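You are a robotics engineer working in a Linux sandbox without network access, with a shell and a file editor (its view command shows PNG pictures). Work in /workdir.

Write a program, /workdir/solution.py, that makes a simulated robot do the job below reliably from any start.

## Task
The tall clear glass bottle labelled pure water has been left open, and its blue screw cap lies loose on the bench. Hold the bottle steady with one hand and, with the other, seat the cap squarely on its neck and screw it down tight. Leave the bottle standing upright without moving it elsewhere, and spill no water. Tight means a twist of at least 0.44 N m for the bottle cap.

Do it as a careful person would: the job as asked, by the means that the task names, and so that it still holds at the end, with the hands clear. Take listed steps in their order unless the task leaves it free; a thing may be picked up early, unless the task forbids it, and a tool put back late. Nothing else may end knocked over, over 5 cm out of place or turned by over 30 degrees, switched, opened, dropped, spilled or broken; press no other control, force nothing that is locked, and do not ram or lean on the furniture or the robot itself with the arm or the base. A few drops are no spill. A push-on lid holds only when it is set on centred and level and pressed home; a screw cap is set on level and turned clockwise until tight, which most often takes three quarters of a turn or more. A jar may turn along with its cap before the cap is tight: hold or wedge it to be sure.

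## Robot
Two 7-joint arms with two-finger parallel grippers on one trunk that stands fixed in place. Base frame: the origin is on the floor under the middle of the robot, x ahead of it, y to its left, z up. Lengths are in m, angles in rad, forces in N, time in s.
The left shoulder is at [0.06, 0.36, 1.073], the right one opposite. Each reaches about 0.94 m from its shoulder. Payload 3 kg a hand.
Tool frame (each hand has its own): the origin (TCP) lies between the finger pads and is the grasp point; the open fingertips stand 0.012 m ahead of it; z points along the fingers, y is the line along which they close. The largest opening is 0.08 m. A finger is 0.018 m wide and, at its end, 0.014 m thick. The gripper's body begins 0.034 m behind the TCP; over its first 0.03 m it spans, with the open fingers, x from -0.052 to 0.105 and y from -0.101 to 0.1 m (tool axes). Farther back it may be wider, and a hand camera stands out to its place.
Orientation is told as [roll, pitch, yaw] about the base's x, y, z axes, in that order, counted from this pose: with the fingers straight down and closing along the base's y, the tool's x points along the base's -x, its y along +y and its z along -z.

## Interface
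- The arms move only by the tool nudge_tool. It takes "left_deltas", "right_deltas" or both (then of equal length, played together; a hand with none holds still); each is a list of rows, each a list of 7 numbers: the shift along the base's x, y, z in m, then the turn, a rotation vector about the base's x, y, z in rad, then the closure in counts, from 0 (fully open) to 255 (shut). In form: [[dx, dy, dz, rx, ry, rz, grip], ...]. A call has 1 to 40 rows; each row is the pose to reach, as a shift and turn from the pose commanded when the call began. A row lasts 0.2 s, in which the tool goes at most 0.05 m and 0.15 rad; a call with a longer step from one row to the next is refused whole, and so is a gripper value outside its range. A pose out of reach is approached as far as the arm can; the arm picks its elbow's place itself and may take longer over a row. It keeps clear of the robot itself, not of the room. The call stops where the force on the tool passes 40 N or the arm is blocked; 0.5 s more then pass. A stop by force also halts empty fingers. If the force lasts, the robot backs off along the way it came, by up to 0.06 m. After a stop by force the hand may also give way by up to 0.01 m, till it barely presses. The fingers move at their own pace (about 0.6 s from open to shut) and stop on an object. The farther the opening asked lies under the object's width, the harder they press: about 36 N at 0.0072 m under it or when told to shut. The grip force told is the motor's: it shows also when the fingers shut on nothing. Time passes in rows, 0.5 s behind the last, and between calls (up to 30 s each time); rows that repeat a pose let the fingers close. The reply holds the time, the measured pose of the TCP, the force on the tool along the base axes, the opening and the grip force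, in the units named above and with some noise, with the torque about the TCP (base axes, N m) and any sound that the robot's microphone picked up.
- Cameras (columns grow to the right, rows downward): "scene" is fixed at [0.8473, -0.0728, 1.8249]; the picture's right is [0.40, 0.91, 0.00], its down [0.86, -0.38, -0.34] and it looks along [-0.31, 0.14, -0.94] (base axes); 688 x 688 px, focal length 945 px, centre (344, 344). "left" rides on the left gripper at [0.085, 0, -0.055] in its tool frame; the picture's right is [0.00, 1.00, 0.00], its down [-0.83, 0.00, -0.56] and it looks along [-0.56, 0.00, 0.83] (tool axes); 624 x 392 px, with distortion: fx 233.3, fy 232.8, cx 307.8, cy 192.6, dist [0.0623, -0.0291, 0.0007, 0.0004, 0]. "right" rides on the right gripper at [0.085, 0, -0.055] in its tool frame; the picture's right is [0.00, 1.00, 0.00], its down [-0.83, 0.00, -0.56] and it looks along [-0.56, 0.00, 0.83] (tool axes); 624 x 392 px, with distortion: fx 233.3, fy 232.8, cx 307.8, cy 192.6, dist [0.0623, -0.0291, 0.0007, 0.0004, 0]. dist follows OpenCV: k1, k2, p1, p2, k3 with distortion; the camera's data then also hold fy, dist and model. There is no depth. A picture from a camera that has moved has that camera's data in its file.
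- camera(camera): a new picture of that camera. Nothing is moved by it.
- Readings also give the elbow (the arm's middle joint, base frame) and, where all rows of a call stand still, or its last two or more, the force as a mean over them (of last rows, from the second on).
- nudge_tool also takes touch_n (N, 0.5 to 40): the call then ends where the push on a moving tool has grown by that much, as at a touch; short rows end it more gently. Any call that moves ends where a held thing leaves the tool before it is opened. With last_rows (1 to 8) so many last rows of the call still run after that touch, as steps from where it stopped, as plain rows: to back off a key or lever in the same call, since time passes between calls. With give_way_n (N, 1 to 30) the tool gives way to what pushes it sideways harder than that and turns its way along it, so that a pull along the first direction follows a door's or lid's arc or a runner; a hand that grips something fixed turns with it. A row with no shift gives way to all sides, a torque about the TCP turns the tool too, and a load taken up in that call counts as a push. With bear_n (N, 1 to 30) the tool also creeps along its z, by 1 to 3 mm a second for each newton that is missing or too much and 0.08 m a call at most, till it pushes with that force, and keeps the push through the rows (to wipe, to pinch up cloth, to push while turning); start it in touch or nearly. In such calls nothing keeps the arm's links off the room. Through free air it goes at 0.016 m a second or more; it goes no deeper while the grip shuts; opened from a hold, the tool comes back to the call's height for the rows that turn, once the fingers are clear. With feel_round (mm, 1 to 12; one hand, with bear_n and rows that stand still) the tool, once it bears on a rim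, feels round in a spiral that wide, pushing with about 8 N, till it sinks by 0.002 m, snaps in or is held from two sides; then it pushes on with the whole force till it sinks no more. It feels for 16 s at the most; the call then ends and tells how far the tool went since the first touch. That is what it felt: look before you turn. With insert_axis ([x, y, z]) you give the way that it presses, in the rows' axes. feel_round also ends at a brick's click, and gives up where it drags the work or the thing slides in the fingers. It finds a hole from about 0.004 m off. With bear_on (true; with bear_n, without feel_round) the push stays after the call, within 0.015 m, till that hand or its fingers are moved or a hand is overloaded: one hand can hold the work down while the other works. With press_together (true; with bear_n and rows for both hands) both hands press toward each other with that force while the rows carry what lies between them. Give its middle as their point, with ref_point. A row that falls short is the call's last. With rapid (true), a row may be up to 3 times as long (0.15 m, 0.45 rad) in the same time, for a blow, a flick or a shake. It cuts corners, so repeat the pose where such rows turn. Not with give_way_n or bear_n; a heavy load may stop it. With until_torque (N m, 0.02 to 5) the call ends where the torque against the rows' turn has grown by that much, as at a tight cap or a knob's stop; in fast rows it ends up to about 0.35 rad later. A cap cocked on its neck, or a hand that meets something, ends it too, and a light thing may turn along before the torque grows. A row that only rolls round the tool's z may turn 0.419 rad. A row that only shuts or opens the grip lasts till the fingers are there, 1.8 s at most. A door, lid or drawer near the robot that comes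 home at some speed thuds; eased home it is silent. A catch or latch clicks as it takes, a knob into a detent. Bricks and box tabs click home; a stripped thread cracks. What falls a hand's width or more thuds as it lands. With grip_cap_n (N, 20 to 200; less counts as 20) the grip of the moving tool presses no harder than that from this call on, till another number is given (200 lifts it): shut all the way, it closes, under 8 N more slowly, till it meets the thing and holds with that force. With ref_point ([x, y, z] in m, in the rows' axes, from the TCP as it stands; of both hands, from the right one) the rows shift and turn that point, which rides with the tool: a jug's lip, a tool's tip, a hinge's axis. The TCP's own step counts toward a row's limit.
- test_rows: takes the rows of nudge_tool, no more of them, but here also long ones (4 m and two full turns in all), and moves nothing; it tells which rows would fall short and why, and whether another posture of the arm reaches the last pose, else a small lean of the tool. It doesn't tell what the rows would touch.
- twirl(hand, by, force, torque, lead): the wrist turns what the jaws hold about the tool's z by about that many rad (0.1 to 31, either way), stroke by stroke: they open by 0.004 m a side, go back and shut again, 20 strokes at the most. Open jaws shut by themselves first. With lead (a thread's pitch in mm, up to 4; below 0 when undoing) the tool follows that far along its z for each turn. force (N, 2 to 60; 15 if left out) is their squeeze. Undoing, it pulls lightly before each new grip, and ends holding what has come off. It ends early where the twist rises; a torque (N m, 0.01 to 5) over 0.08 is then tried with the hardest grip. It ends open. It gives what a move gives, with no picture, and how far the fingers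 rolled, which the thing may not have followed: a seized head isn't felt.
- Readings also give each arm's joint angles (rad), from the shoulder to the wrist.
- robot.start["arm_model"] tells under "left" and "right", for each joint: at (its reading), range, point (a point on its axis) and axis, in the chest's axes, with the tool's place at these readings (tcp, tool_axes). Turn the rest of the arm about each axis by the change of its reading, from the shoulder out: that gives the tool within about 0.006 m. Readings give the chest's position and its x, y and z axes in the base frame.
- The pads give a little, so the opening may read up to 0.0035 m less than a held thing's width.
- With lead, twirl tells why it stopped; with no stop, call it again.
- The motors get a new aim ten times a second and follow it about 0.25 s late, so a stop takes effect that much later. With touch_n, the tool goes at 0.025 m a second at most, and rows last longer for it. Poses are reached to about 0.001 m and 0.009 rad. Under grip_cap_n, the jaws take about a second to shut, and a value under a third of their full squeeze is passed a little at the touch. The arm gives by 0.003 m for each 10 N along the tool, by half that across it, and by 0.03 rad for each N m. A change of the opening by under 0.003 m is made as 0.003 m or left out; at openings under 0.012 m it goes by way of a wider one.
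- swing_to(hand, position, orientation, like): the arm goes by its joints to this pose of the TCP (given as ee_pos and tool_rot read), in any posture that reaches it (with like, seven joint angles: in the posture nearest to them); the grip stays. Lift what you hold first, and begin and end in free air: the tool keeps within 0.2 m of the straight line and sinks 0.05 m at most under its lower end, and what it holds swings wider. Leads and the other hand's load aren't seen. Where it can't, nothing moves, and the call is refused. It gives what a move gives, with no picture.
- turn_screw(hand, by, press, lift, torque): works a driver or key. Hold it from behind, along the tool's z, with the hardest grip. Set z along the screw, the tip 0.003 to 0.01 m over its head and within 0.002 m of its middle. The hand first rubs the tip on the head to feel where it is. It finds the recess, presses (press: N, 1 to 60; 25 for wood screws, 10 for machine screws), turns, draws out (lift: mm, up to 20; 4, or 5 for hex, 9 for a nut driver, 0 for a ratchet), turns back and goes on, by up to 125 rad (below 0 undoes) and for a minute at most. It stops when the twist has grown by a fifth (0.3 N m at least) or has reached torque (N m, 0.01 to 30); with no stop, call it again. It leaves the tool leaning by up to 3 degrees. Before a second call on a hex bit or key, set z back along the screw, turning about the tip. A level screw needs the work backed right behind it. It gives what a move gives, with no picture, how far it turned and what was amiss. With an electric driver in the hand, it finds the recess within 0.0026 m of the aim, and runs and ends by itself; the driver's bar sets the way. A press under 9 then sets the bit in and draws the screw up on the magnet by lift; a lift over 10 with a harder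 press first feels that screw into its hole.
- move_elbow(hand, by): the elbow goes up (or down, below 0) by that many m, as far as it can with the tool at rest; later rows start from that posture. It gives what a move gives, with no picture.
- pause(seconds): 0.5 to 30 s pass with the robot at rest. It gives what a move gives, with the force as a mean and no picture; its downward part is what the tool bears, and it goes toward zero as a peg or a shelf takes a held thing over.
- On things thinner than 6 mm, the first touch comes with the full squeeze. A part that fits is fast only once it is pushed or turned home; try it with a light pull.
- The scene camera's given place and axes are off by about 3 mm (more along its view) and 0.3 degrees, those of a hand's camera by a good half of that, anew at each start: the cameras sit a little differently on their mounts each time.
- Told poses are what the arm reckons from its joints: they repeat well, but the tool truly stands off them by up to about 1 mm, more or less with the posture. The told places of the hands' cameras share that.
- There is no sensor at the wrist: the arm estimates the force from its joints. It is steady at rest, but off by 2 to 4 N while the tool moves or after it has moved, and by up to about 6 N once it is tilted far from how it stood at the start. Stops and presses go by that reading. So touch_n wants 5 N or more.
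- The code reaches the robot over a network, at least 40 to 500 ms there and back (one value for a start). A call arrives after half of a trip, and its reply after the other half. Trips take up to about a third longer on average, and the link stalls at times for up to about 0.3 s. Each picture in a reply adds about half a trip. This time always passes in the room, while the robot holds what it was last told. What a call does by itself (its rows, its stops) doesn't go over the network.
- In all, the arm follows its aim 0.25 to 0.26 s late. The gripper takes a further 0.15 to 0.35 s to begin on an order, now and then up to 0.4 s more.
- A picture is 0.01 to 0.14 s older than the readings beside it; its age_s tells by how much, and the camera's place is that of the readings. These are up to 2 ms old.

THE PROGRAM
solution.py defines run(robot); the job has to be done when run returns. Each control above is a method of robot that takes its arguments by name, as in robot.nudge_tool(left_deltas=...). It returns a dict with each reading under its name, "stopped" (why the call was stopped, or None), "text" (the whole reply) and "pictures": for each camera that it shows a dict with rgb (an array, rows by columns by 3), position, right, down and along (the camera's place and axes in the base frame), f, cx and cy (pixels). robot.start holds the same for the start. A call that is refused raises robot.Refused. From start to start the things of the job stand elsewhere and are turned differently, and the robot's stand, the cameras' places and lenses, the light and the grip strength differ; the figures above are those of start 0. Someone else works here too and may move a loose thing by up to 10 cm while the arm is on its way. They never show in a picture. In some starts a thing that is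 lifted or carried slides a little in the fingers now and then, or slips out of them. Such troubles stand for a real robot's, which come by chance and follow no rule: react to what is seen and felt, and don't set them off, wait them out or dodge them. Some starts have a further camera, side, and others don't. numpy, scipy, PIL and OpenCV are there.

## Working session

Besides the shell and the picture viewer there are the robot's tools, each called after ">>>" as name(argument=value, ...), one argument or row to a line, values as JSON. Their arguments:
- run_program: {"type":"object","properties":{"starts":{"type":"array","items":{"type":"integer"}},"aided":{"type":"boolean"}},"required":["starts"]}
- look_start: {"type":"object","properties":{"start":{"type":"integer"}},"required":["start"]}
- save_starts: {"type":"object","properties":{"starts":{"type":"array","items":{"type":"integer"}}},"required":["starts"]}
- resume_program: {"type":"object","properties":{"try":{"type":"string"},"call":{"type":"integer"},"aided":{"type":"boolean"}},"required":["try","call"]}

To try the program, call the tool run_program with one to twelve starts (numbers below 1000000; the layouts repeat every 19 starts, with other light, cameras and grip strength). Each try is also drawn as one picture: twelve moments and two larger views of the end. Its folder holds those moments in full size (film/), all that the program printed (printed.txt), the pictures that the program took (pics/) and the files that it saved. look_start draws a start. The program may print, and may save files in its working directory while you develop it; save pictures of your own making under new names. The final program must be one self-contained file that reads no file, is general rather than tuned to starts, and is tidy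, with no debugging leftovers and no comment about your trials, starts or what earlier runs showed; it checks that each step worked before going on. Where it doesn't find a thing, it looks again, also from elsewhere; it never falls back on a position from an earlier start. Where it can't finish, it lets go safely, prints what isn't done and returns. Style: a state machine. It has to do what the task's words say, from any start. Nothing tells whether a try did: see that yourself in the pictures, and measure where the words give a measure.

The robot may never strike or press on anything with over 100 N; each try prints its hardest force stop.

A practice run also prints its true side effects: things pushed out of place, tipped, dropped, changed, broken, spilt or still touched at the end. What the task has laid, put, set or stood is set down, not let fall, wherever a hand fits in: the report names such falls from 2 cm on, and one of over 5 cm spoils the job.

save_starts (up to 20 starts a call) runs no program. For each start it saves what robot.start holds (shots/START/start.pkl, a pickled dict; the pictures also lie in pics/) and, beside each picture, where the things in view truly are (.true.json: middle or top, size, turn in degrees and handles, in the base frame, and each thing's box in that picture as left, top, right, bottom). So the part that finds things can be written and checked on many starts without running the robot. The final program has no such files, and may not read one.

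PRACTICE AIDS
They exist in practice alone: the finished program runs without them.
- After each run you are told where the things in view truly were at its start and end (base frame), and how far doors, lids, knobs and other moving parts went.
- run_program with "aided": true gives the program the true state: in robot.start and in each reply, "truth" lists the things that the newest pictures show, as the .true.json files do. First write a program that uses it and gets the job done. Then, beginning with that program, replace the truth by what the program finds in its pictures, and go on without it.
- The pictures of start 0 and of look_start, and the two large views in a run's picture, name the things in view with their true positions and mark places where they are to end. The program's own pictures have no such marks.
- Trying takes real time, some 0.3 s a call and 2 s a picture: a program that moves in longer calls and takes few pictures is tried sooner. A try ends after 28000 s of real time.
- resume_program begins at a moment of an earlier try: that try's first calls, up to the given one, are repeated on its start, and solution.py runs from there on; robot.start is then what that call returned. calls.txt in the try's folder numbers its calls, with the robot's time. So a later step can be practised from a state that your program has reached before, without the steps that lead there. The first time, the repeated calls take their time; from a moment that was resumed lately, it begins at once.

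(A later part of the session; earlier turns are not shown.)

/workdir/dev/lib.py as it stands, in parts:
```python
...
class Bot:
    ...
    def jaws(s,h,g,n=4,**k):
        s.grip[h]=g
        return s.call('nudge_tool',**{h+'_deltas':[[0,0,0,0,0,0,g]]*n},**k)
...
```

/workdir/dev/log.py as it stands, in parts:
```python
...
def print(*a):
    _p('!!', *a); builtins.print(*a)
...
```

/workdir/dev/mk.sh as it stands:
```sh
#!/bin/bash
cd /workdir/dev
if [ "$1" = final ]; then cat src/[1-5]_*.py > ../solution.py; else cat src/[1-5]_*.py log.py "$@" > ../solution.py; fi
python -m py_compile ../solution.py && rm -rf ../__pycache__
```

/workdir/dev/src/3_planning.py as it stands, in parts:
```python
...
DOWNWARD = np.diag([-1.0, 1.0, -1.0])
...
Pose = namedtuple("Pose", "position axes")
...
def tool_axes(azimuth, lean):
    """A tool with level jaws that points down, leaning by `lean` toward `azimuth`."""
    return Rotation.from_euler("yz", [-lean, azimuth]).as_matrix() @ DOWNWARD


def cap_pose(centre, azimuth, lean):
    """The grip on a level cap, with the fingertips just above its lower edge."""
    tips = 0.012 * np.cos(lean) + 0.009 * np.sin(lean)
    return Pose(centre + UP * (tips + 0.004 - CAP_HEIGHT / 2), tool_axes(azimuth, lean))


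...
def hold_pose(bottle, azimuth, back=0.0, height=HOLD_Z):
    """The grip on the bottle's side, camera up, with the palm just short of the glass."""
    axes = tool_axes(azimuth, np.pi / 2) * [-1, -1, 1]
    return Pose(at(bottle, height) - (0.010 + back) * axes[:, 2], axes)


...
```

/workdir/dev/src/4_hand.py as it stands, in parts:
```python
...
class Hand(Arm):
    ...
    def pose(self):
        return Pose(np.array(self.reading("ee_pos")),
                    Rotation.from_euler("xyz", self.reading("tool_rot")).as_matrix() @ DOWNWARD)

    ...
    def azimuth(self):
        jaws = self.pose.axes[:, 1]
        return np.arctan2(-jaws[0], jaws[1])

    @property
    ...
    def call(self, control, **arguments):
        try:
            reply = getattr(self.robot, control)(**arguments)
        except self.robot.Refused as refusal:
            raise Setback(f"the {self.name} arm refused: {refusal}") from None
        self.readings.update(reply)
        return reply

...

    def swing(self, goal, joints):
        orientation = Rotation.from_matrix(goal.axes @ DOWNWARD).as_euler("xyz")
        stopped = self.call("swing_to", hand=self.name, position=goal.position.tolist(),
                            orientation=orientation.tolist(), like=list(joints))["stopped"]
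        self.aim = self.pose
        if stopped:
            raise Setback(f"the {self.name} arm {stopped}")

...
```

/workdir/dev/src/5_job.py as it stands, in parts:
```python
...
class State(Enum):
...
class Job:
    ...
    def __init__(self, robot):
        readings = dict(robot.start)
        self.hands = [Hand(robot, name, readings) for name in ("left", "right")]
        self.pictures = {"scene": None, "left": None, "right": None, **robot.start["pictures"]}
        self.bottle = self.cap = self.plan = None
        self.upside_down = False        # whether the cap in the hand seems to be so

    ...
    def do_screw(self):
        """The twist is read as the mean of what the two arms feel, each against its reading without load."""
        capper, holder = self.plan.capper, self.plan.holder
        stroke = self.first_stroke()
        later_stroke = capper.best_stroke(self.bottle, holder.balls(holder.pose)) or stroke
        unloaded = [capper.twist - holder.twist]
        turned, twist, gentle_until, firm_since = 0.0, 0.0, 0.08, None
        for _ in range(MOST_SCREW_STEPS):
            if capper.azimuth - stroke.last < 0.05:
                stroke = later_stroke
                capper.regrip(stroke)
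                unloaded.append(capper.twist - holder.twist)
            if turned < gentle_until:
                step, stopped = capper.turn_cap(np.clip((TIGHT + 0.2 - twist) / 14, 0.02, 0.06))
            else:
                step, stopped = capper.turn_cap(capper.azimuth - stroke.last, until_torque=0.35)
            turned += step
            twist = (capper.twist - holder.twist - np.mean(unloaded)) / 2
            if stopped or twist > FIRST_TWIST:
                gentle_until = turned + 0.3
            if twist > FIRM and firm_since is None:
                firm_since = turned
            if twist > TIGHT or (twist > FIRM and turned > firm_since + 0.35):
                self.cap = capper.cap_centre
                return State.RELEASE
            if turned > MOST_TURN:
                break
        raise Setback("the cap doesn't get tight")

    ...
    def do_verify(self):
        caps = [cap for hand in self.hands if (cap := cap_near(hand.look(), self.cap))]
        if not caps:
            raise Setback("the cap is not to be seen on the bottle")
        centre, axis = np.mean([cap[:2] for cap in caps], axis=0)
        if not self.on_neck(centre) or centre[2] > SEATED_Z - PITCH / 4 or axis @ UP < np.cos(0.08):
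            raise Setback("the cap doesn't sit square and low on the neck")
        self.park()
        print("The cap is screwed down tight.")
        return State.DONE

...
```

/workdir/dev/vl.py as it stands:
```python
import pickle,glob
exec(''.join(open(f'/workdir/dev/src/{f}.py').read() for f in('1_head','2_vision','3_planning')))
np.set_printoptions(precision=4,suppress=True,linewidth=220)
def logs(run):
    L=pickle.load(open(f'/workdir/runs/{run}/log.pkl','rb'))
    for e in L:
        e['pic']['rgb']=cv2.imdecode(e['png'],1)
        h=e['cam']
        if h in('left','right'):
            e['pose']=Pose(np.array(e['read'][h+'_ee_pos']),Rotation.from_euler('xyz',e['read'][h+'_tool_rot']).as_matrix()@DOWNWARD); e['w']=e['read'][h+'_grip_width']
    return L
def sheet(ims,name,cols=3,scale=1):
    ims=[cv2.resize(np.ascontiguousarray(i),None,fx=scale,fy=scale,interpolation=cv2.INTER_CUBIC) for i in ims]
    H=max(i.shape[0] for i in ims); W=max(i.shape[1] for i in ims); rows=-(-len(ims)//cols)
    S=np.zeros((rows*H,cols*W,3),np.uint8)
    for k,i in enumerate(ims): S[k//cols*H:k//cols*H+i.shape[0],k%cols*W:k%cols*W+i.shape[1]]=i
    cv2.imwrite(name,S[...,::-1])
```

>>> run_program(
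  starts=[1001,1002,1003,1004,1005,1006,1007,1008,1009,1010,1011,1012],
)

```text
start 1001: the program ran to its end; ended at 153 s after 83 calls; force stops 0; side effects: none; picture: runs/024_start1001/film.png
truly, at the start (base frame, m): pure water bottle middle [0.752, -0.158, 0.946], turned 35.0 degrees; measuring cylinder middle [0.94, -0.44, 0.985], turned -90.0 degrees
truly, at the end (base frame, m): pure water bottle middle [0.753, -0.157, 0.946], turned 27.0 degrees; bottle cap middle [0.753, -0.157, 1.023], turned -94.0 degrees
truly, parts that move: stirrer dial turns from 0 (shut) to 180 (open) degrees: 0 at the start, 0 to 0 on the way, 0 at the end; mixer cup slides from 0 (shut) to 4 (open) mm: -0 at the start, -0 to -0 on the way, -0 at the end; syringe plunger slides from 0 (shut) to 60 (open) mm: -0 at the start, -0 to -0 on the way, -0 at the end; spare computer power button slides from 0 (shut) to 2 (open) mm: -0 at the start, -0 to -0 on the way, -0 at the end
solution.py:743: UserWarning: Gimbal lock detected. Setting third angle to zero since it is not possible to uniquely determine all angles.
  state = getattr(self, "do_" + state.name.lower())()
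The cap is screwed down tight.

start 1002: the program ran to its end; ended at 118 s after 66 calls; force stops 0; side effects: none; picture: runs/024_start1002/film.png
truly, at the start (base frame, m): pure water bottle middle [0.699, -0.173, 0.946], turned 102.0 degrees
truly, at the end (base frame, m): pure water bottle middle [0.699, -0.173, 0.946], turned 102.0 degrees; bottle cap middle [0.699, -0.173, 1.023], turned -76.0 degrees
truly, parts that move: stirrer dial turns from 0 (shut) to 180 (open) degrees: 0 at the start, 0 to 0 on the way, 0 at the end; mixer cup slides from 0 (shut) to 4 (open) mm: -0 at the start, -0 to -0 on the way, -0 at the end; syringe plunger slides from 0 (shut) to 60 (open) mm: -0 at the start, -0 to -0 on the way, -0 at the end; top lab drawer unit drawer slides from 0 (shut) to 455 (open) mm: 0 at the start, 0 to 0 on the way, 0 at the end; spare computer power button slides from 0 (shut) to 2 (open) mm: -0 at the start, -0 to -0 on the way, -0 at the end
solution.py:743: UserWarning: Gimbal lock detected. Setting third angle to zero since it is not possible to uniquely determine all angles.
  state = getattr(self, "do_" + state.name.lower())()
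The cap is screwed down tight.

start 1003: the program ran to its end; ended at 123 s after 71 calls; force stops 0; side effects: none; picture: runs/024_start1003/film.png
truly, at the start (base frame, m): pure water bottle middle [0.818, -0.186, 0.946], turned -50.0 degrees; bottle cap middle [0.79, 0.1, 0.872], turned -90.0 degrees; vial cap middle [0.939, 0.174, 0.918], turned -92.0 degrees; vial cap middle [0.937, 0.216, 0.918], turned -100.0 degrees; vial cap middle [0.941, 0.132, 0.918], turned -84.0 degrees; sample vial middle [0.939, 0.174, 0.892], turned -92.0 degrees; sample vial middle [0.937, 0.216, 0.892], turned -100.0 degrees; sample vial middle [0.941, 0.132, 0.892], turned -84.0 degrees; vial cap middle [0.981, 0.176, 0.918], turned -76.0 degrees
truly, at the end (base frame, m): pure water bottle middle [0.817, -0.186, 0.946], turned -51.0 degrees; bottle cap middle [0.817, -0.186, 1.023], turned -32.0 degrees
truly, parts that move: syringe plunger slides from 0 (shut) to 60 (open) mm: -0 at the start, -0 to -0 on the way, -0 at the end; spare computer power button slides from 0 (shut) to 2 (open) mm: -0 at the start, -0 to -0 on the way, -0 at the end; stirrer dial turns from 0 (shut) to 180 (open) degrees: 0 at the start, 0 to 0 on the way, 0 at the end; top lab drawer unit drawer slides from 0 (shut) to 455 (open) mm: 0 at the start, 0 to 0 on the way, 0 at the end; mixer cup slides from 0 (shut) to 4 (open) mm: -0 at the start, -0 to -0 on the way, -0 at the end
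solution.py:743: UserWarning: Gimbal lock detected. Setting third angle to zero since it is not possible to uniquely determine all angles.
  state = getattr(self, "do_" + state.name.lower())()
The cap is screwed down tight.

start 1004: the program ran to its end; ended at 124 s after 71 calls; force stops 0; side effects: none; picture: runs/024_start1004/film.png
truly, at the start (base frame, m): pure water bottle middle [0.793, -0.167, 0.946], turned 78.0 degrees; bottle cap middle [0.79, 0.1, 0.872], turned -90.0 degrees; vial cap middle [0.937, 0.216, 0.918], turned -100.0 degrees; vial cap middle [0.939, 0.174, 0.918], turned -92.0 degrees; vial cap middle [0.941, 0.132, 0.918], turned -84.0 degrees
truly, at the end (base frame, m): pure water bottle middle [0.793, -0.167, 0.946], turned 78.0 degrees; bottle cap middle [0.793, -0.167, 1.023], turned -39.0 degrees
truly, parts that move: syringe plunger slides from 0 (shut) to 60 (open) mm: -0 at the start, -0 to -0 on the way, -0 at the end; spare computer power button slides from 0 (shut) to 2 (open) mm: -0 at the start, -0 to -0 on the way, -0 at the end; stirrer dial turns from 0 (shut) to 180 (open) degrees: 0 at the start, 0 to 0 on the way, 0 at the end; top lab drawer unit drawer slides from 0 (shut) to 455 (open) mm: 0 at the start, 0 to 0 on the way, 0 at the end; mixer cup slides from 0 (shut) to 4 (open) mm: -0 at the start, -0 to -0 on the way, -0 at the end
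solution.py:743: UserWarning: Gimbal lock detected. Setting third angle to zero since it is not possible to uniquely determine all angles.
  state = getattr(self, "do_" + state.name.lower())()
The cap is screwed down tight.

start 1005: the program ran to its end; ended at 205 s after 100 calls; force stops 0; side effects: none; picture: runs/024_start1005/film.png
truly, at the start (base frame, m): pure water bottle middle [0.749, -0.123, 0.946], turned 31.0 degrees
truly, at the end (base frame, m): pure water bottle middle [0.749, -0.125, 0.946], turned 30.0 degrees; bottle cap middle [0.749, -0.125, 1.023], turned -65.0 degrees
truly, parts that move: stirrer dial turns from 0 (shut) to 180 (open) degrees: 0 at the start, 0 to 0 on the way, 0 at the end; mixer cup slides from 0 (shut) to 4 (open) mm: -0 at the start, -0 to -0 on the way, -0 at the end; spare computer power button slides from 0 (shut) to 2 (open) mm: -0 at the start, -0 to -0 on the way, -0 at the end; syringe plunger slides from 0 (shut) to 60 (open) mm: -0 at the start, -0 to -0 on the way, -0 at the end; top lab drawer unit drawer slides from 0 (shut) to 455 (open) mm: 0 at the start, 0 to 0 on the way, 0 at the end
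solution.py:743: UserWarning: Gimbal lock detected. Setting third angle to zero since it is not possible to uniquely determine all angles.
  state = getattr(self, "do_" + state.name.lower())()
PICK: the left hand stopped in row 3 (left hand): the held thing left the tool; the commanded pose is now the measured one
The cap is screwed down tight.

start 1006: the program ran to its end; ended at 124 s after 70 calls; force stops 0; side effects: none; picture: runs/024_start1006/film.png
truly, at the start (base frame, m): pure water bottle middle [0.691, -0.206, 0.946], turned -112.0 degrees; bottle cap middle [0.79, 0.05, 0.872], turned -90.0 degrees
truly, at the end (base frame, m): pure water bottle middle [0.69, -0.206, 0.946], turned -112.0 degrees; bottle cap middle [0.69, -0.206, 1.023], turned -28.0 degrees
truly, parts that move: syringe plunger slides from 0 (shut) to 60 (open) mm: -0 at the start, -0 to -0 on the way, -0 at the end; stirrer dial turns from 0 (shut) to 180 (open) degrees: 0 at the start, 0 to 0 on the way, 0 at the end; spare computer power button slides from 0 (shut) to 2 (open) mm: -0 at the start, -0 to -0 on the way, -0 at the end; top lab drawer unit drawer slides from 0 (shut) to 455 (open) mm: 0 at the start, 0 to 0 on the way, 0 at the end; mixer cup slides from 0 (shut) to 4 (open) mm: -0 at the start, -0 to -0 on the way, -0 at the end
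solution.py:743: UserWarning: Gimbal lock detected. Setting third angle to zero since it is not possible to uniquely determine all angles.
  state = getattr(self, "do_" + state.name.lower())()
The cap is screwed down tight.

start 1007: the program ran to its end; ended at 116 s after 62 calls; force stops 0; side effects: none; picture: runs/024_start1007/film.png
truly, at the start (base frame, m): pure water bottle middle [0.69, -0.054, 0.946], turned 168.0 degrees; bottle cap middle [0.79, 0.1, 0.872], turned -90.0 degrees
truly, at the end (base frame, m): pure water bottle middle [0.69, -0.053, 0.946], turned 166.0 degrees; bottle cap middle [0.69, -0.053, 1.023], turned -37.0 degrees
truly, parts that move: stirrer dial turns from 0 (shut) to 180 (open) degrees: 0 at the start, 0 to 0 on the way, 0 at the end; mixer cup slides from 0 (shut) to 4 (open) mm: -0 at the start, -0 to -0 on the way, -0 at the end; spare computer power button slides from 0 (shut) to 2 (open) mm: -0 at the start, -0 to -0 on the way, -0 at the end; syringe plunger slides from 0 (shut) to 60 (open) mm: -0 at the start, -0 to -0 on the way, -0 at the end; top lab drawer unit drawer slides from 0 (shut) to 455 (open) mm: 0 at the start, 0 to 0 on the way, 0 at the end
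solution.py:743: UserWarning: Gimbal lock detected. Setting third angle to zero since it is not possible to uniquely determine all angles.
  state = getattr(self, "do_" + state.name.lower())()
The cap is screwed down tight.

start 1008: the program ran to its end; ended at 135 s after 67 calls; force stops 0; side effects: none; picture: runs/024_start1008/film.png
truly, at the start (base frame, m): pure water bottle middle [0.738, -0.126, 0.946], turned -143.0 degrees; bottle cap middle [0.74, 0.05, 0.872], turned -90.0 degrees; vial cap middle [0.887, 0.166, 0.918], turned -100.0 degrees; vial cap middle [0.889, 0.124, 0.918], turned -92.0 degrees; measuring cylinder middle [0.89, -0.49, 0.985], turned -90.0 degrees; vial cap middle [0.891, 0.082, 0.918], turned -84.0 degrees; sponge middle [0.875, -0.3, 0.873]; sample vial middle [0.887, 0.166, 0.892], turned -100.0 degrees; sample vial middle [0.889, 0.124, 0.892], turned -92.0 degrees; sample vial middle [0.891, 0.082, 0.892], turned -84.0 degrees; vial cap middle [0.931, 0.126, 0.918], turned -76.0 degrees; medium beaker middle [0.885, -0.16, 0.907], turned -70.0 degrees; syringe plunger middle [0.881, 0.246, 0.865], slid to -0.0 (shut 0.0, open 0.06)
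truly, at the end (base frame, m): pure water bottle middle [0.738, -0.126, 0.946], turned -144.0 degrees; bottle cap middle [0.738, -0.126, 1.023], turned -41.0 degrees
truly, parts that move: syringe plunger slides from 0 (shut) to 60 (open) mm: -0 at the start, -0 to -0 on the way, -0 at the end; spare computer power button slides from 0 (shut) to 2 (open) mm: -0 at the start, -0 to -0 on the way, -0 at the end; stirrer dial turns from 0 (shut) to 180 (open) degrees: 0 at the start, 0 to 0 on the way, 0 at the end; top lab drawer unit drawer slides from 0 (shut) to 455 (open) mm: 0 at the start, 0 to 0 on the way, 0 at the end; mixer cup slides from 0 (shut) to 4 (open) mm: -0 at the start, -0 to -0 on the way, -0 at the end; spare eject button slides from 0 (shut) to 2 (open) mm: -0 at the start, -0 to -0 on the way, -0 at the end
solution.py:743: UserWarning: Gimbal lock detected. Setting third angle to zero since it is not possible to uniquely determine all angles.
  state = getattr(self, "do_" + state.name.lower())()
The cap is screwed down tight.

start 1009: the program ran to its end; ended at 119 s after 71 calls; force stops 0; side effects: none; picture: runs/024_start1009/film.png
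truly, at the start (base frame, m): pure water bottle middle [0.707, -0.257, 0.946], turned 131.0 degrees; bottle cap middle [0.74, 0.05, 0.872], turned -90.0 degrees; vial cap middle [0.889, 0.124, 0.918], turned -92.0 degrees; vial cap middle [0.887, 0.166, 0.918], turned -100.0 degrees; vial cap middle [0.891, 0.082, 0.918], turned -84.0 degrees; sample vial middle [0.889, 0.124, 0.892], turned -92.0 degrees; sample vial middle [0.887, 0.166, 0.892], turned -100.0 degrees; sample vial middle [0.891, 0.082, 0.892], turned -84.0 degrees; vial cap middle [0.931, 0.126, 0.918], turned -76.0 degrees; vial rack middle [0.91, 0.125, 0.873], turned -87.0 degrees; syringe plunger middle [0.881, 0.246, 0.865], slid to -0.0 (shut 0.0, open 0.06); stir bar middle [0.888, -0.061, 0.864], turned -70.0 degrees; spare computer power button middle [1.034, 0.132, 1.028], slid to -0.0 (shut 0.0, open 0.002)
truly, at the end (base frame, m): pure water bottle middle [0.706, -0.257, 0.946], turned 130.0 degrees; bottle cap middle [0.706, -0.257, 1.023], turned -37.0 degrees
truly, parts that move: syringe plunger slides from 0 (shut) to 60 (open) mm: -0 at the start, -0 to -0 on the way, -0 at the end; spare computer power button slides from 0 (shut) to 2 (open) mm: -0 at the start, -0 to -0 on the way, -0 at the end; stirrer dial turns from 0 (shut) to 180 (open) degrees: 0 at the start, 0 to 0 on the way, 0 at the end; top lab drawer unit drawer slides from 0 (shut) to 455 (open) mm: 0 at the start, 0 to 0 on the way, 0 at the end; mixer cup slides from 0 (shut) to 4 (open) mm: -0 at the start, -0 to -0 on the way, -0 at the end
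solution.py:743: UserWarning: Gimbal lock detected. Setting third angle to zero since it is not possible to uniquely determine all angles.
  state = getattr(self, "do_" + state.name.lower())()
The cap is screwed down tight.

start 1010: the program ran to its end; ended at 116 s after 59 calls; force stops 0; side effects: none; picture: runs/024_start1010/film.png
truly, at the start (base frame, m): pure water bottle middle [0.683, -0.195, 0.946], turned 32.0 degrees; bottle cap middle [0.74, 0.1, 0.872], turned -90.0 degrees; measuring cylinder middle [0.89, -0.44, 0.985], turned -90.0 degrees; vial cap middle [0.889, 0.174, 0.918], turned -92.0 degrees; vial cap middle [0.891, 0.132, 0.918], turned -84.0 degrees; vial cap middle [0.887, 0.216, 0.918], turned -100.0 degrees; sample vial middle [0.889, 0.174, 0.892], turned -92.0 degrees; sample vial middle [0.891, 0.132, 0.892], turned -84.0 degrees; sample vial middle [0.887, 0.216, 0.892], turned -100.0 degrees
truly, at the end (base frame, m): pure water bottle middle [0.682, -0.195, 0.946], turned 31.0 degrees; bottle cap middle [0.682, -0.195, 1.023], turned -37.0 degrees
truly, parts that move: spare computer power button slides from 0 (shut) to 2 (open) mm: -0 at the start, -0 to -0 on the way, -0 at the end; syringe plunger slides from 0 (shut) to 60 (open) mm: -0 at the start, -0 to -0 on the way, -0 at the end; stirrer dial turns from 0 (shut) to 180 (open) degrees: 0 at the start, 0 to 0 on the way, 0 at the end; top lab drawer unit drawer slides from 0 (shut) to 455 (open) mm: 0 at the start, 0 to 0 on the way, 0 at the end; mixer cup slides from 0 (shut) to 4 (open) mm: -0 at the start, -0 to -0 on the way, -0 at the end
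solution.py:743: UserWarning: Gimbal lock detected. Setting third angle to zero since it is not possible to uniquely determine all angles.
  state = getattr(self, "do_" + state.name.lower())()
The cap is screwed down tight.

start 1011: the program ran to its end; ended at 332 s after 206 calls; force stops 0; side effects: none; picture: runs/024_start1011/film.png
truly, at the start (base frame, m): pure water bottle middle [0.8, -0.008, 0.946], turned 46.0 degrees; bottle cap middle [0.84, 0.15, 0.872], turned -90.0 degrees; vial cap middle [0.987, 0.266, 0.918], turned -100.0 degrees; vial cap middle [0.989, 0.224, 0.918], turned -92.0 degrees
truly, at the end (base frame, m): pure water bottle middle [0.799, -0.009, 0.946], turned 47.0 degrees
truly, parts that move: stirrer dial turns from 0 (shut) to 180 (open) degrees: 0 at the start, 0 to 0 on the way, 0 at the end; mixer cup slides from 0 (shut) to 4 (open) mm: -0 at the start, -0 to -0 on the way, -0 at the end; syringe plunger slides from 0 (shut) to 60 (open) mm: -0 at the start, -0 to -0 on the way, -0 at the end; top lab drawer unit drawer slides from 0 (shut) to 455 (open) mm: 0 at the start, 0 to 0 on the way, 0 at the end; spare computer power button slides from 0 (shut) to 2 (open) mm: -0 at the start, -0 to -0 on the way, -0 at the end; spare eject button slides from 0 (shut) to 2 (open) mm: -0 at the start, -0 to -0 on the way, -0 at the end
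solution.py:743: UserWarning: Gimbal lock detected. Setting third angle to zero since it is not possible to uniquely determine all angles.
  state = getattr(self, "do_" + state.name.lower())()
PICK: the left hand stopped in row 6 (left hand): the held thing left the tool; the commanded pose is now the measured one
SEAT: the cap doesn't go onto the neck
The cap is screwed down tight.

start 1012: the program ran to its end; ended at 119 s after 65 calls; force stops 0; side effects: none; picture: runs/024_start1012/film.png
truly, at the start (base frame, m): pure water bottle middle [0.656, -0.19, 0.946], turned -1.0 degrees; bottle cap middle [0.74, 0.05, 0.872], turned -90.0 degrees; vial cap middle [0.887, 0.166, 0.918], turned -100.0 degrees; vial cap middle [0.889, 0.124, 0.918], turned -92.0 degrees; vial cap middle [0.891, 0.082, 0.918], turned -84.0 degrees; sample vial middle [0.887, 0.166, 0.892], turned -100.0 degrees
truly, at the end (base frame, m): pure water bottle middle [0.655, -0.19, 0.946], turned -1.0 degrees; bottle cap middle [0.655, -0.19, 1.023], turned -28.0 degrees
truly, parts that move: spare computer power button slides from 0 (shut) to 2 (open) mm: -0 at the start, -0 to -0 on the way, -0 at the end; syringe plunger slides from 0 (shut) to 60 (open) mm: -0 at the start, -0 to -0 on the way, -0 at the end; stirrer dial turns from 0 (shut) to 180 (open) degrees: 0 at the start, 0 to 0 on the way, 0 at the end; top lab drawer unit drawer slides from 0 (shut) to 455 (open) mm: 0 at the start, 0 to 0 on the way, 0 at the end; mixer cup slides from 0 (shut) to 4 (open) mm: -0 at the start, -0 to -0 on the way, -0 at the end
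solution.py:743: UserWarning: Gimbal lock detected. Setting third angle to zero since it is not possible to uniquely determine all angles.
  state = getattr(self, "do_" + state.name.lower())()
The cap is screwed down tight.
```

View /workdir/runs/024_start1011/film.png

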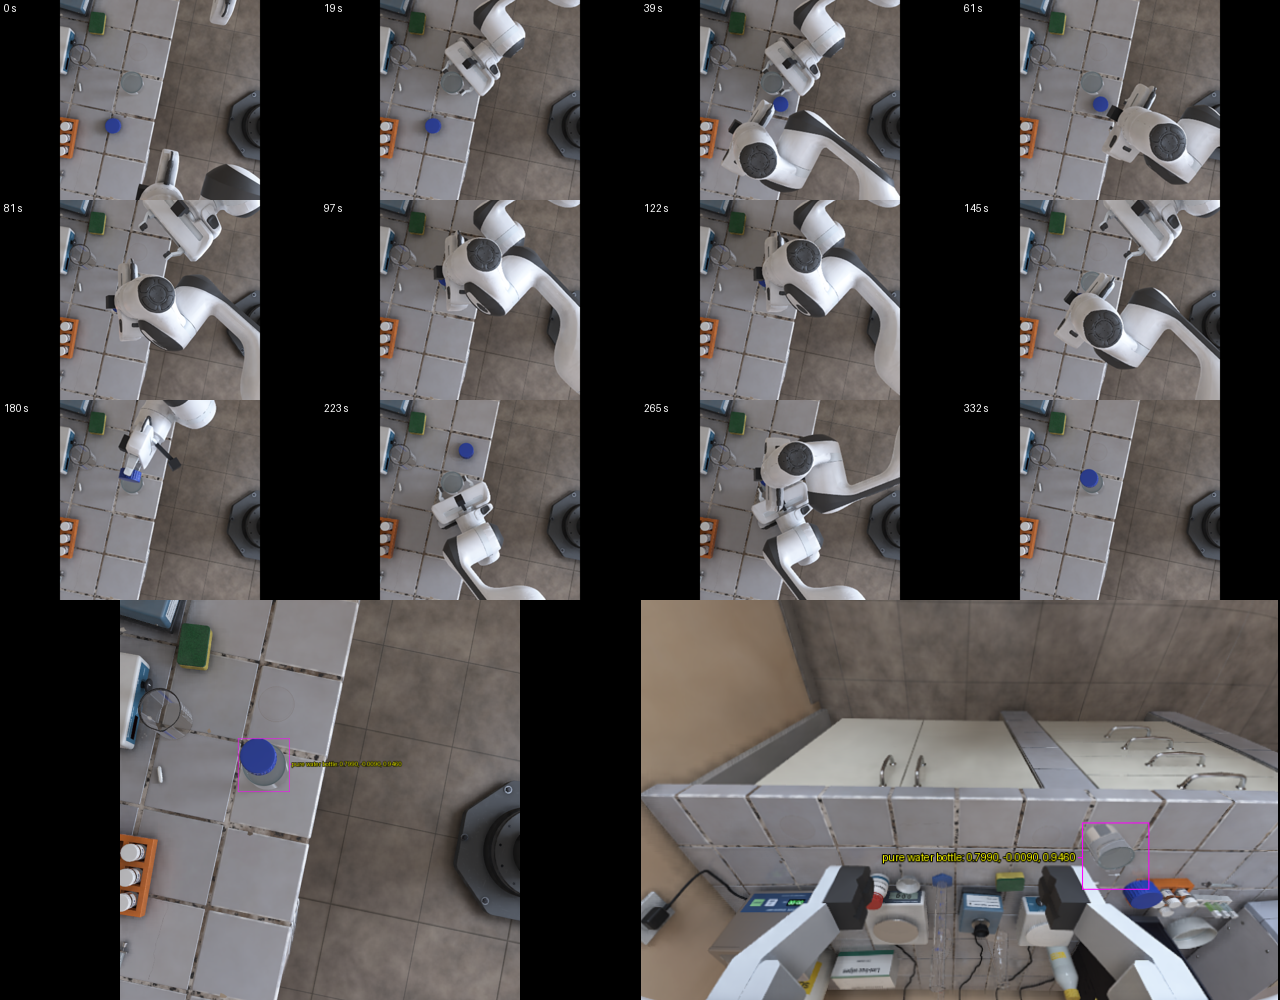

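```bash
cd /workdir/runs/024_start1011; ls; ls film; ls pics | tail -8
```

```text
calls.txt
film
film.png
pics
printed.txt
solution.py
00_0s.png
01_19s.png
02_39s.png
03_61s.png
04_81s.png
05_97s.png
06_122s.png
07_145s.png
08_180s.png
09_223s.png
10_265s.png
11_332s.png
183_right.json
183_right.png
188_right.json
188_right.png
233_left.json
233_left.png
234_right.json
234_right.png
```

```bash
cd /workdir/dev; python - <<'E'
import cv2,numpy as np
a=[cv2.imread(f'../runs/024_start1011/film/{n}.png') for n in('00_0s','11_332s')]
print(a[0].shape); s=a[0].shape[0]/400
c=[cv2.resize(i[int(60*s):int(220*s),int(90*s):int(250*s)],(640,640),interpolation=cv2.INTER_CUBIC) for i in a]
cv2.imwrite('a.png',np.hstack(c))
E
python - <<'E'
p='/workdir/dev/src/4_hand.py'; s=open(p).read()
s=s.replace('''    def swing(self, goal, joints):
        orientation = Rotation.from_matrix(goal.axes @ DOWNWARD).as_euler("xyz")
        stopped = self.call("swing_to", hand=self.name, position=goal.position.tolist(),
                            orientation=orientation.tolist(), like=list(joints))["stopped"]
''','''    def swing(self, goal, joints):
        """Go by the joints to a pose with level jaws, in the posture nearest to the given one."""
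        pitch = np.arctan2(goal.axes[2, 0], -goal.axes[2, 2])
        stopped = self.call("swing_to", hand=self.name, position=goal.position.tolist(),
                            orientation=[0.0, float(pitch), float(azimuth_of(goal))], like=list(joints))["stopped"]
''')
s=s.replace('''        jaws = self.pose.axes[:, 1]
        return np.arctan2(-jaws[0], jaws[1])
''','''        return azimuth_of(self.pose)
''')
open(p,'w').write(s)
p='/workdir/dev/src/3_planning.py'; s=open(p).read()
s=s.replace('''def cap_pose(centre, azimuth, lean):''','''def azimuth_of(pose):
    return np.arctan2(-pose.axes[0, 1], pose.axes[1, 1])


def cap_pose(centre, azimuth, lean):''')
open(p,'w').write(s)
E
python - <<'E'
exec(open('vl.py').read())
for g in [hold_pose(np.array([.7,0,.9]),a) for a in(-1,0.3,0.9)]+[Pose(0,DOWNWARD),Pose(0,tool_axes(0.4,0.3))]:
    o=[0,np.arctan2(g.axes[2,0],-g.axes[2,2]),azimuth_of(g)]
    print(np.round(o,3),np.abs(Rotation.from_euler('xyz',o).as_matrix()@DOWNWARD-g.axes).max())
E
cat > ../solution.py <<'E'
def run(robot):
    for c in ("scene","left","right"):
        r=robot.camera(camera=c)
        print(c,[(t['name'],t['centre'],t['yaw'],t['tilt']) for t in r.get('truth') or [] if t['name'] in('bottle cap','pure water bottle')])
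E
tail -12 ../runs/024_start1011/calls.txt
```

```text
(400, 640, 3)
[0.    1.571 2.142] 2.220446049250313e-16
[ 0.     1.571 -2.842] 1.1102230246251565e-16
[ 0.     1.571 -2.242] 0.0
[ 0.  0. -0.] 0.0
[ 0.  -0.3  0.4] 5.551115123125783e-17
195 312.5 s nudge_tool
196 313.5 s nudge_tool
197 314.7 s nudge_tool
198 315.7 s nudge_tool
199 317.3 s nudge_tool
200 318.5 s nudge_tool
201 318.6 s camera
202 319.6 s camera
203 321.3 s nudge_tool
204 325.7 s nudge_tool
205 328.2 s nudge_tool
206 331.8 s swing_to
```

View /workdir/dev/a.png

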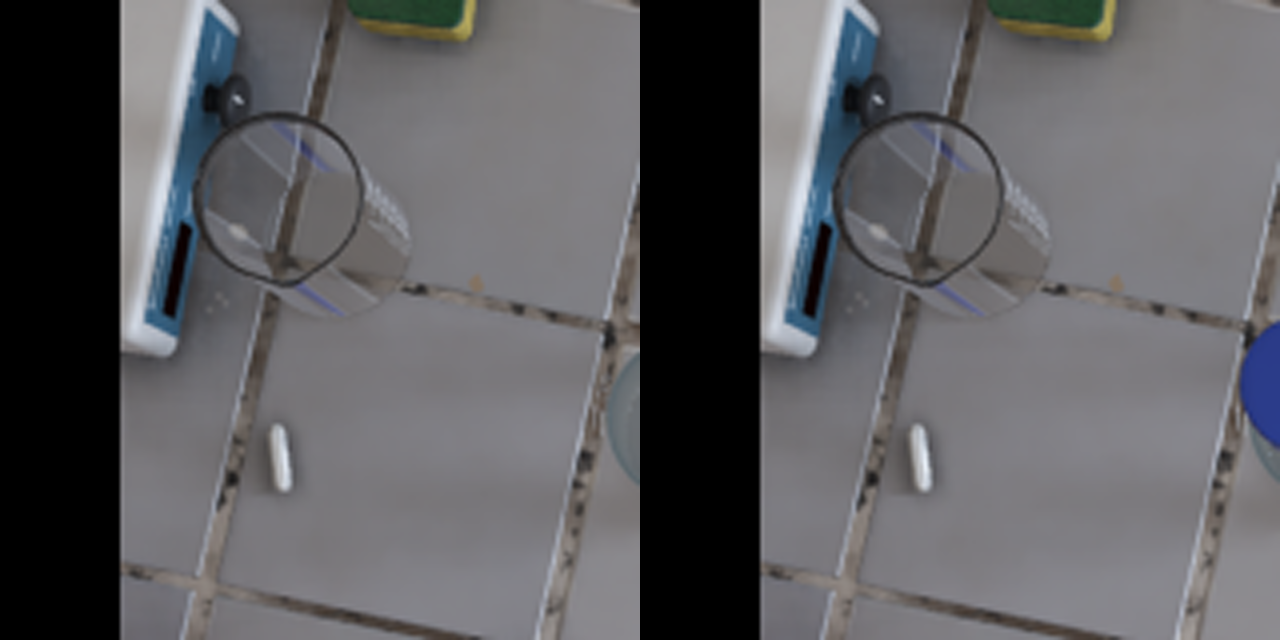

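```bash
cd /workdir/dev; python - <<'E'
import cv2,numpy as np
a=[cv2.imread(f'../runs/024_start1011/film/{n}.png') for n in('00_0s','11_332s')]
c=[cv2.resize(np.clip((i[60:200,210:350].astype(float)-125)*2.5+125,0,255).astype(np.uint8),(560,560),interpolation=cv2.INTER_CUBIC) for i in a]
cv2.imwrite('a.png',np.hstack(c))
E
```

```text
(no output)
```

View /workdir/dev/a.png

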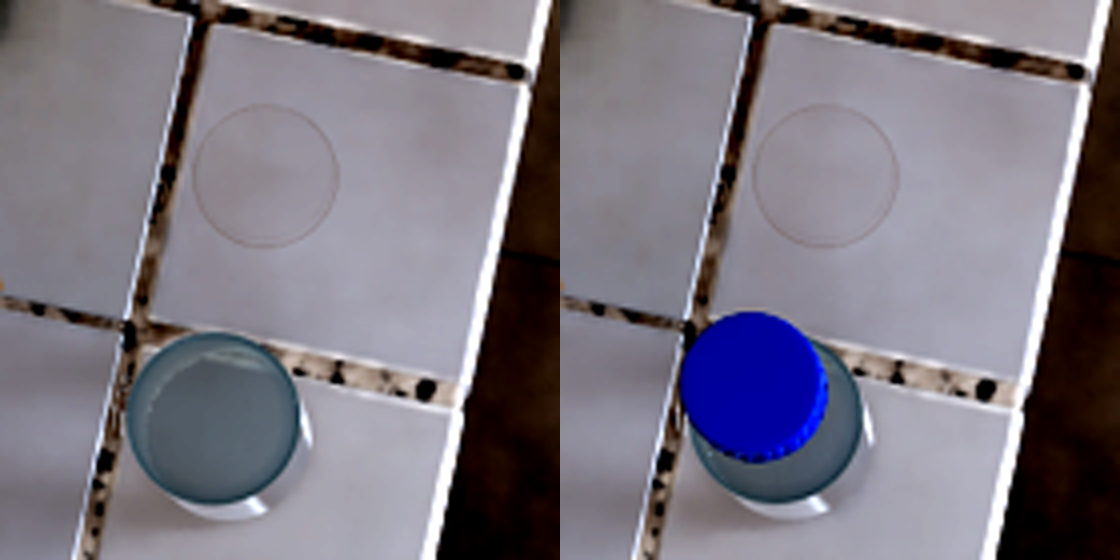

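>>> resume_program(
  try="runs/024_start1011",
  call=202,
  aided=true,
)

```text
start 1011: the program ran to its end; ended at 320 s after 3 calls; force stops 0; side effects: none; picture: runs/025_start1011/film.png
truly, at the start (base frame, m): pure water bottle middle [0.8, -0.008, 0.946], turned 46.0 degrees; bottle cap middle [0.84, 0.15, 0.872], turned -90.0 degrees; vial cap middle [0.987, 0.266, 0.918], turned -100.0 degrees; vial cap middle [0.989, 0.224, 0.918], turned -92.0 degrees
truly, at the end (base frame, m): pure water bottle middle [0.799, -0.009, 0.946], turned 47.0 degrees; bottle cap middle [0.799, -0.009, 1.023], turned -112.0 degrees; medium beaker middle [0.985, -0.06, 0.907], turned -70.0 degrees; stir bar middle [0.988, 0.039, 0.864], turned -70.0 degrees; vial cap middle [0.991, 0.182, 0.918], turned -84.0 degrees; sample vial middle [0.991, 0.182, 0.892], turned -84.0 degrees; vial cap middle [0.989, 0.224, 0.918], turned -92.0 degrees; sample vial middle [0.989, 0.224, 0.892], turned -92.0 degrees; stirrer dial middle [1.036, -0.109, 0.894], turned to 0.0 degrees (shut 0.0, open 180.0); vial cap middle [0.987, 0.266, 0.918], turned -100.0 degrees; sponge middle [0.975, -0.2, 0.873]; sample vial middle [0.987, 0.266, 0.892], turned -100.0 degrees; vial rack middle [1.01, 0.225, 0.873], turned -87.0 degrees; vial cap middle [1.031, 0.226, 0.918], turned -76.0 degrees; sample vial middle [1.031, 0.226, 0.892], turned -76.0 degrees; syringe plunger middle [0.981, 0.346, 0.865], slid to -0.0 (shut 0.0, open 0.06)
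truly, parts that move: stirrer dial turns from 0 (shut) to 180 (open) degrees: 0 at the start, 0 to 0 on the way, 0 at the end; mixer cup slides from 0 (shut) to 4 (open) mm: -0 at the start, -0 to -0 on the way, -0 at the end; syringe plunger slides from 0 (shut) to 60 (open) mm: -0 at the start, -0 to -0 on the way, -0 at the end; top lab drawer unit drawer slides from 0 (shut) to 455 (open) mm: 0 at the start, 0 to 0 on the way, 0 at the end; spare computer power button slides from 0 (shut) to 2 (open) mm: -0 at the start, -0 to -0 on the way, -0 at the end
scene [('pure water bottle', [0.799, -0.009, 0.946], 47.0, 0), ('bottle cap', [0.799, -0.009, 1.023], -112.0, 0)]
left [('pure water bottle', [0.799, -0.009, 0.946], 47.0, 0), ('bottle cap', [0.799, -0.009, 1.023], -112.0, 0)]
right [('pure water bottle', [0.799, -0.009, 0.946], 47.0, 0), ('bottle cap', [0.799, -0.009, 1.023], -112.0, 0)]
```

```bash
cd /workdir/dev; python - <<'E'
p='src/5_job.py'; s=open(p).read()
s=s.replace("        self.bottle = self.cap = self.plan = None\n","        self.bottle = self.cap = self.plan = self.final_twist = None\n")
s=s.replace("                self.cap = capper.cap_centre\n                return State.RELEASE","                self.cap, self.final_twist = capper.cap_centre, twist\n                return State.RELEASE")
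s=s.replace('''print("The cap is screwed down tight.")''','''print(f"The cap is screwed down tight, with a twist of {self.final_twist:.2f} N m.")''')
open(p,'w').write(s)
E
./mk.sh final; cd ..; awk 'length>120{print FILENAME": "FNR": "$0}' solution.py; md5sum solution.py; grep -n -i "start\b\|trial\|debug\|truth\|open(" solution.py
```

```text
a7203240b33494bca1cb26785b7a3b03  solution.py
24:SEATED_Z = RIM_Z - 0.005            # and when it rests on the start of the thread
189:        def misses(trial):
190:            return np.linalg.norm(view.on_level(edge, trial[2]) - trial, axis=1) - WATER_RADIUS
237:        def misses(trial):
238:            extent = (view.flat(cap_rims(*pose_of(trial))) @ normals.T).max(0)
697:        """Loosen the fingers, go back round the cap to the start of a stroke and grip again."""
737:        readings = dict(robot.start)
739:        self.pictures = {"scene": None, "left": None, "right": None, **robot.start["pictures"]}
766:        """A view from each camera; the pictures that came with the start serve once."""
```

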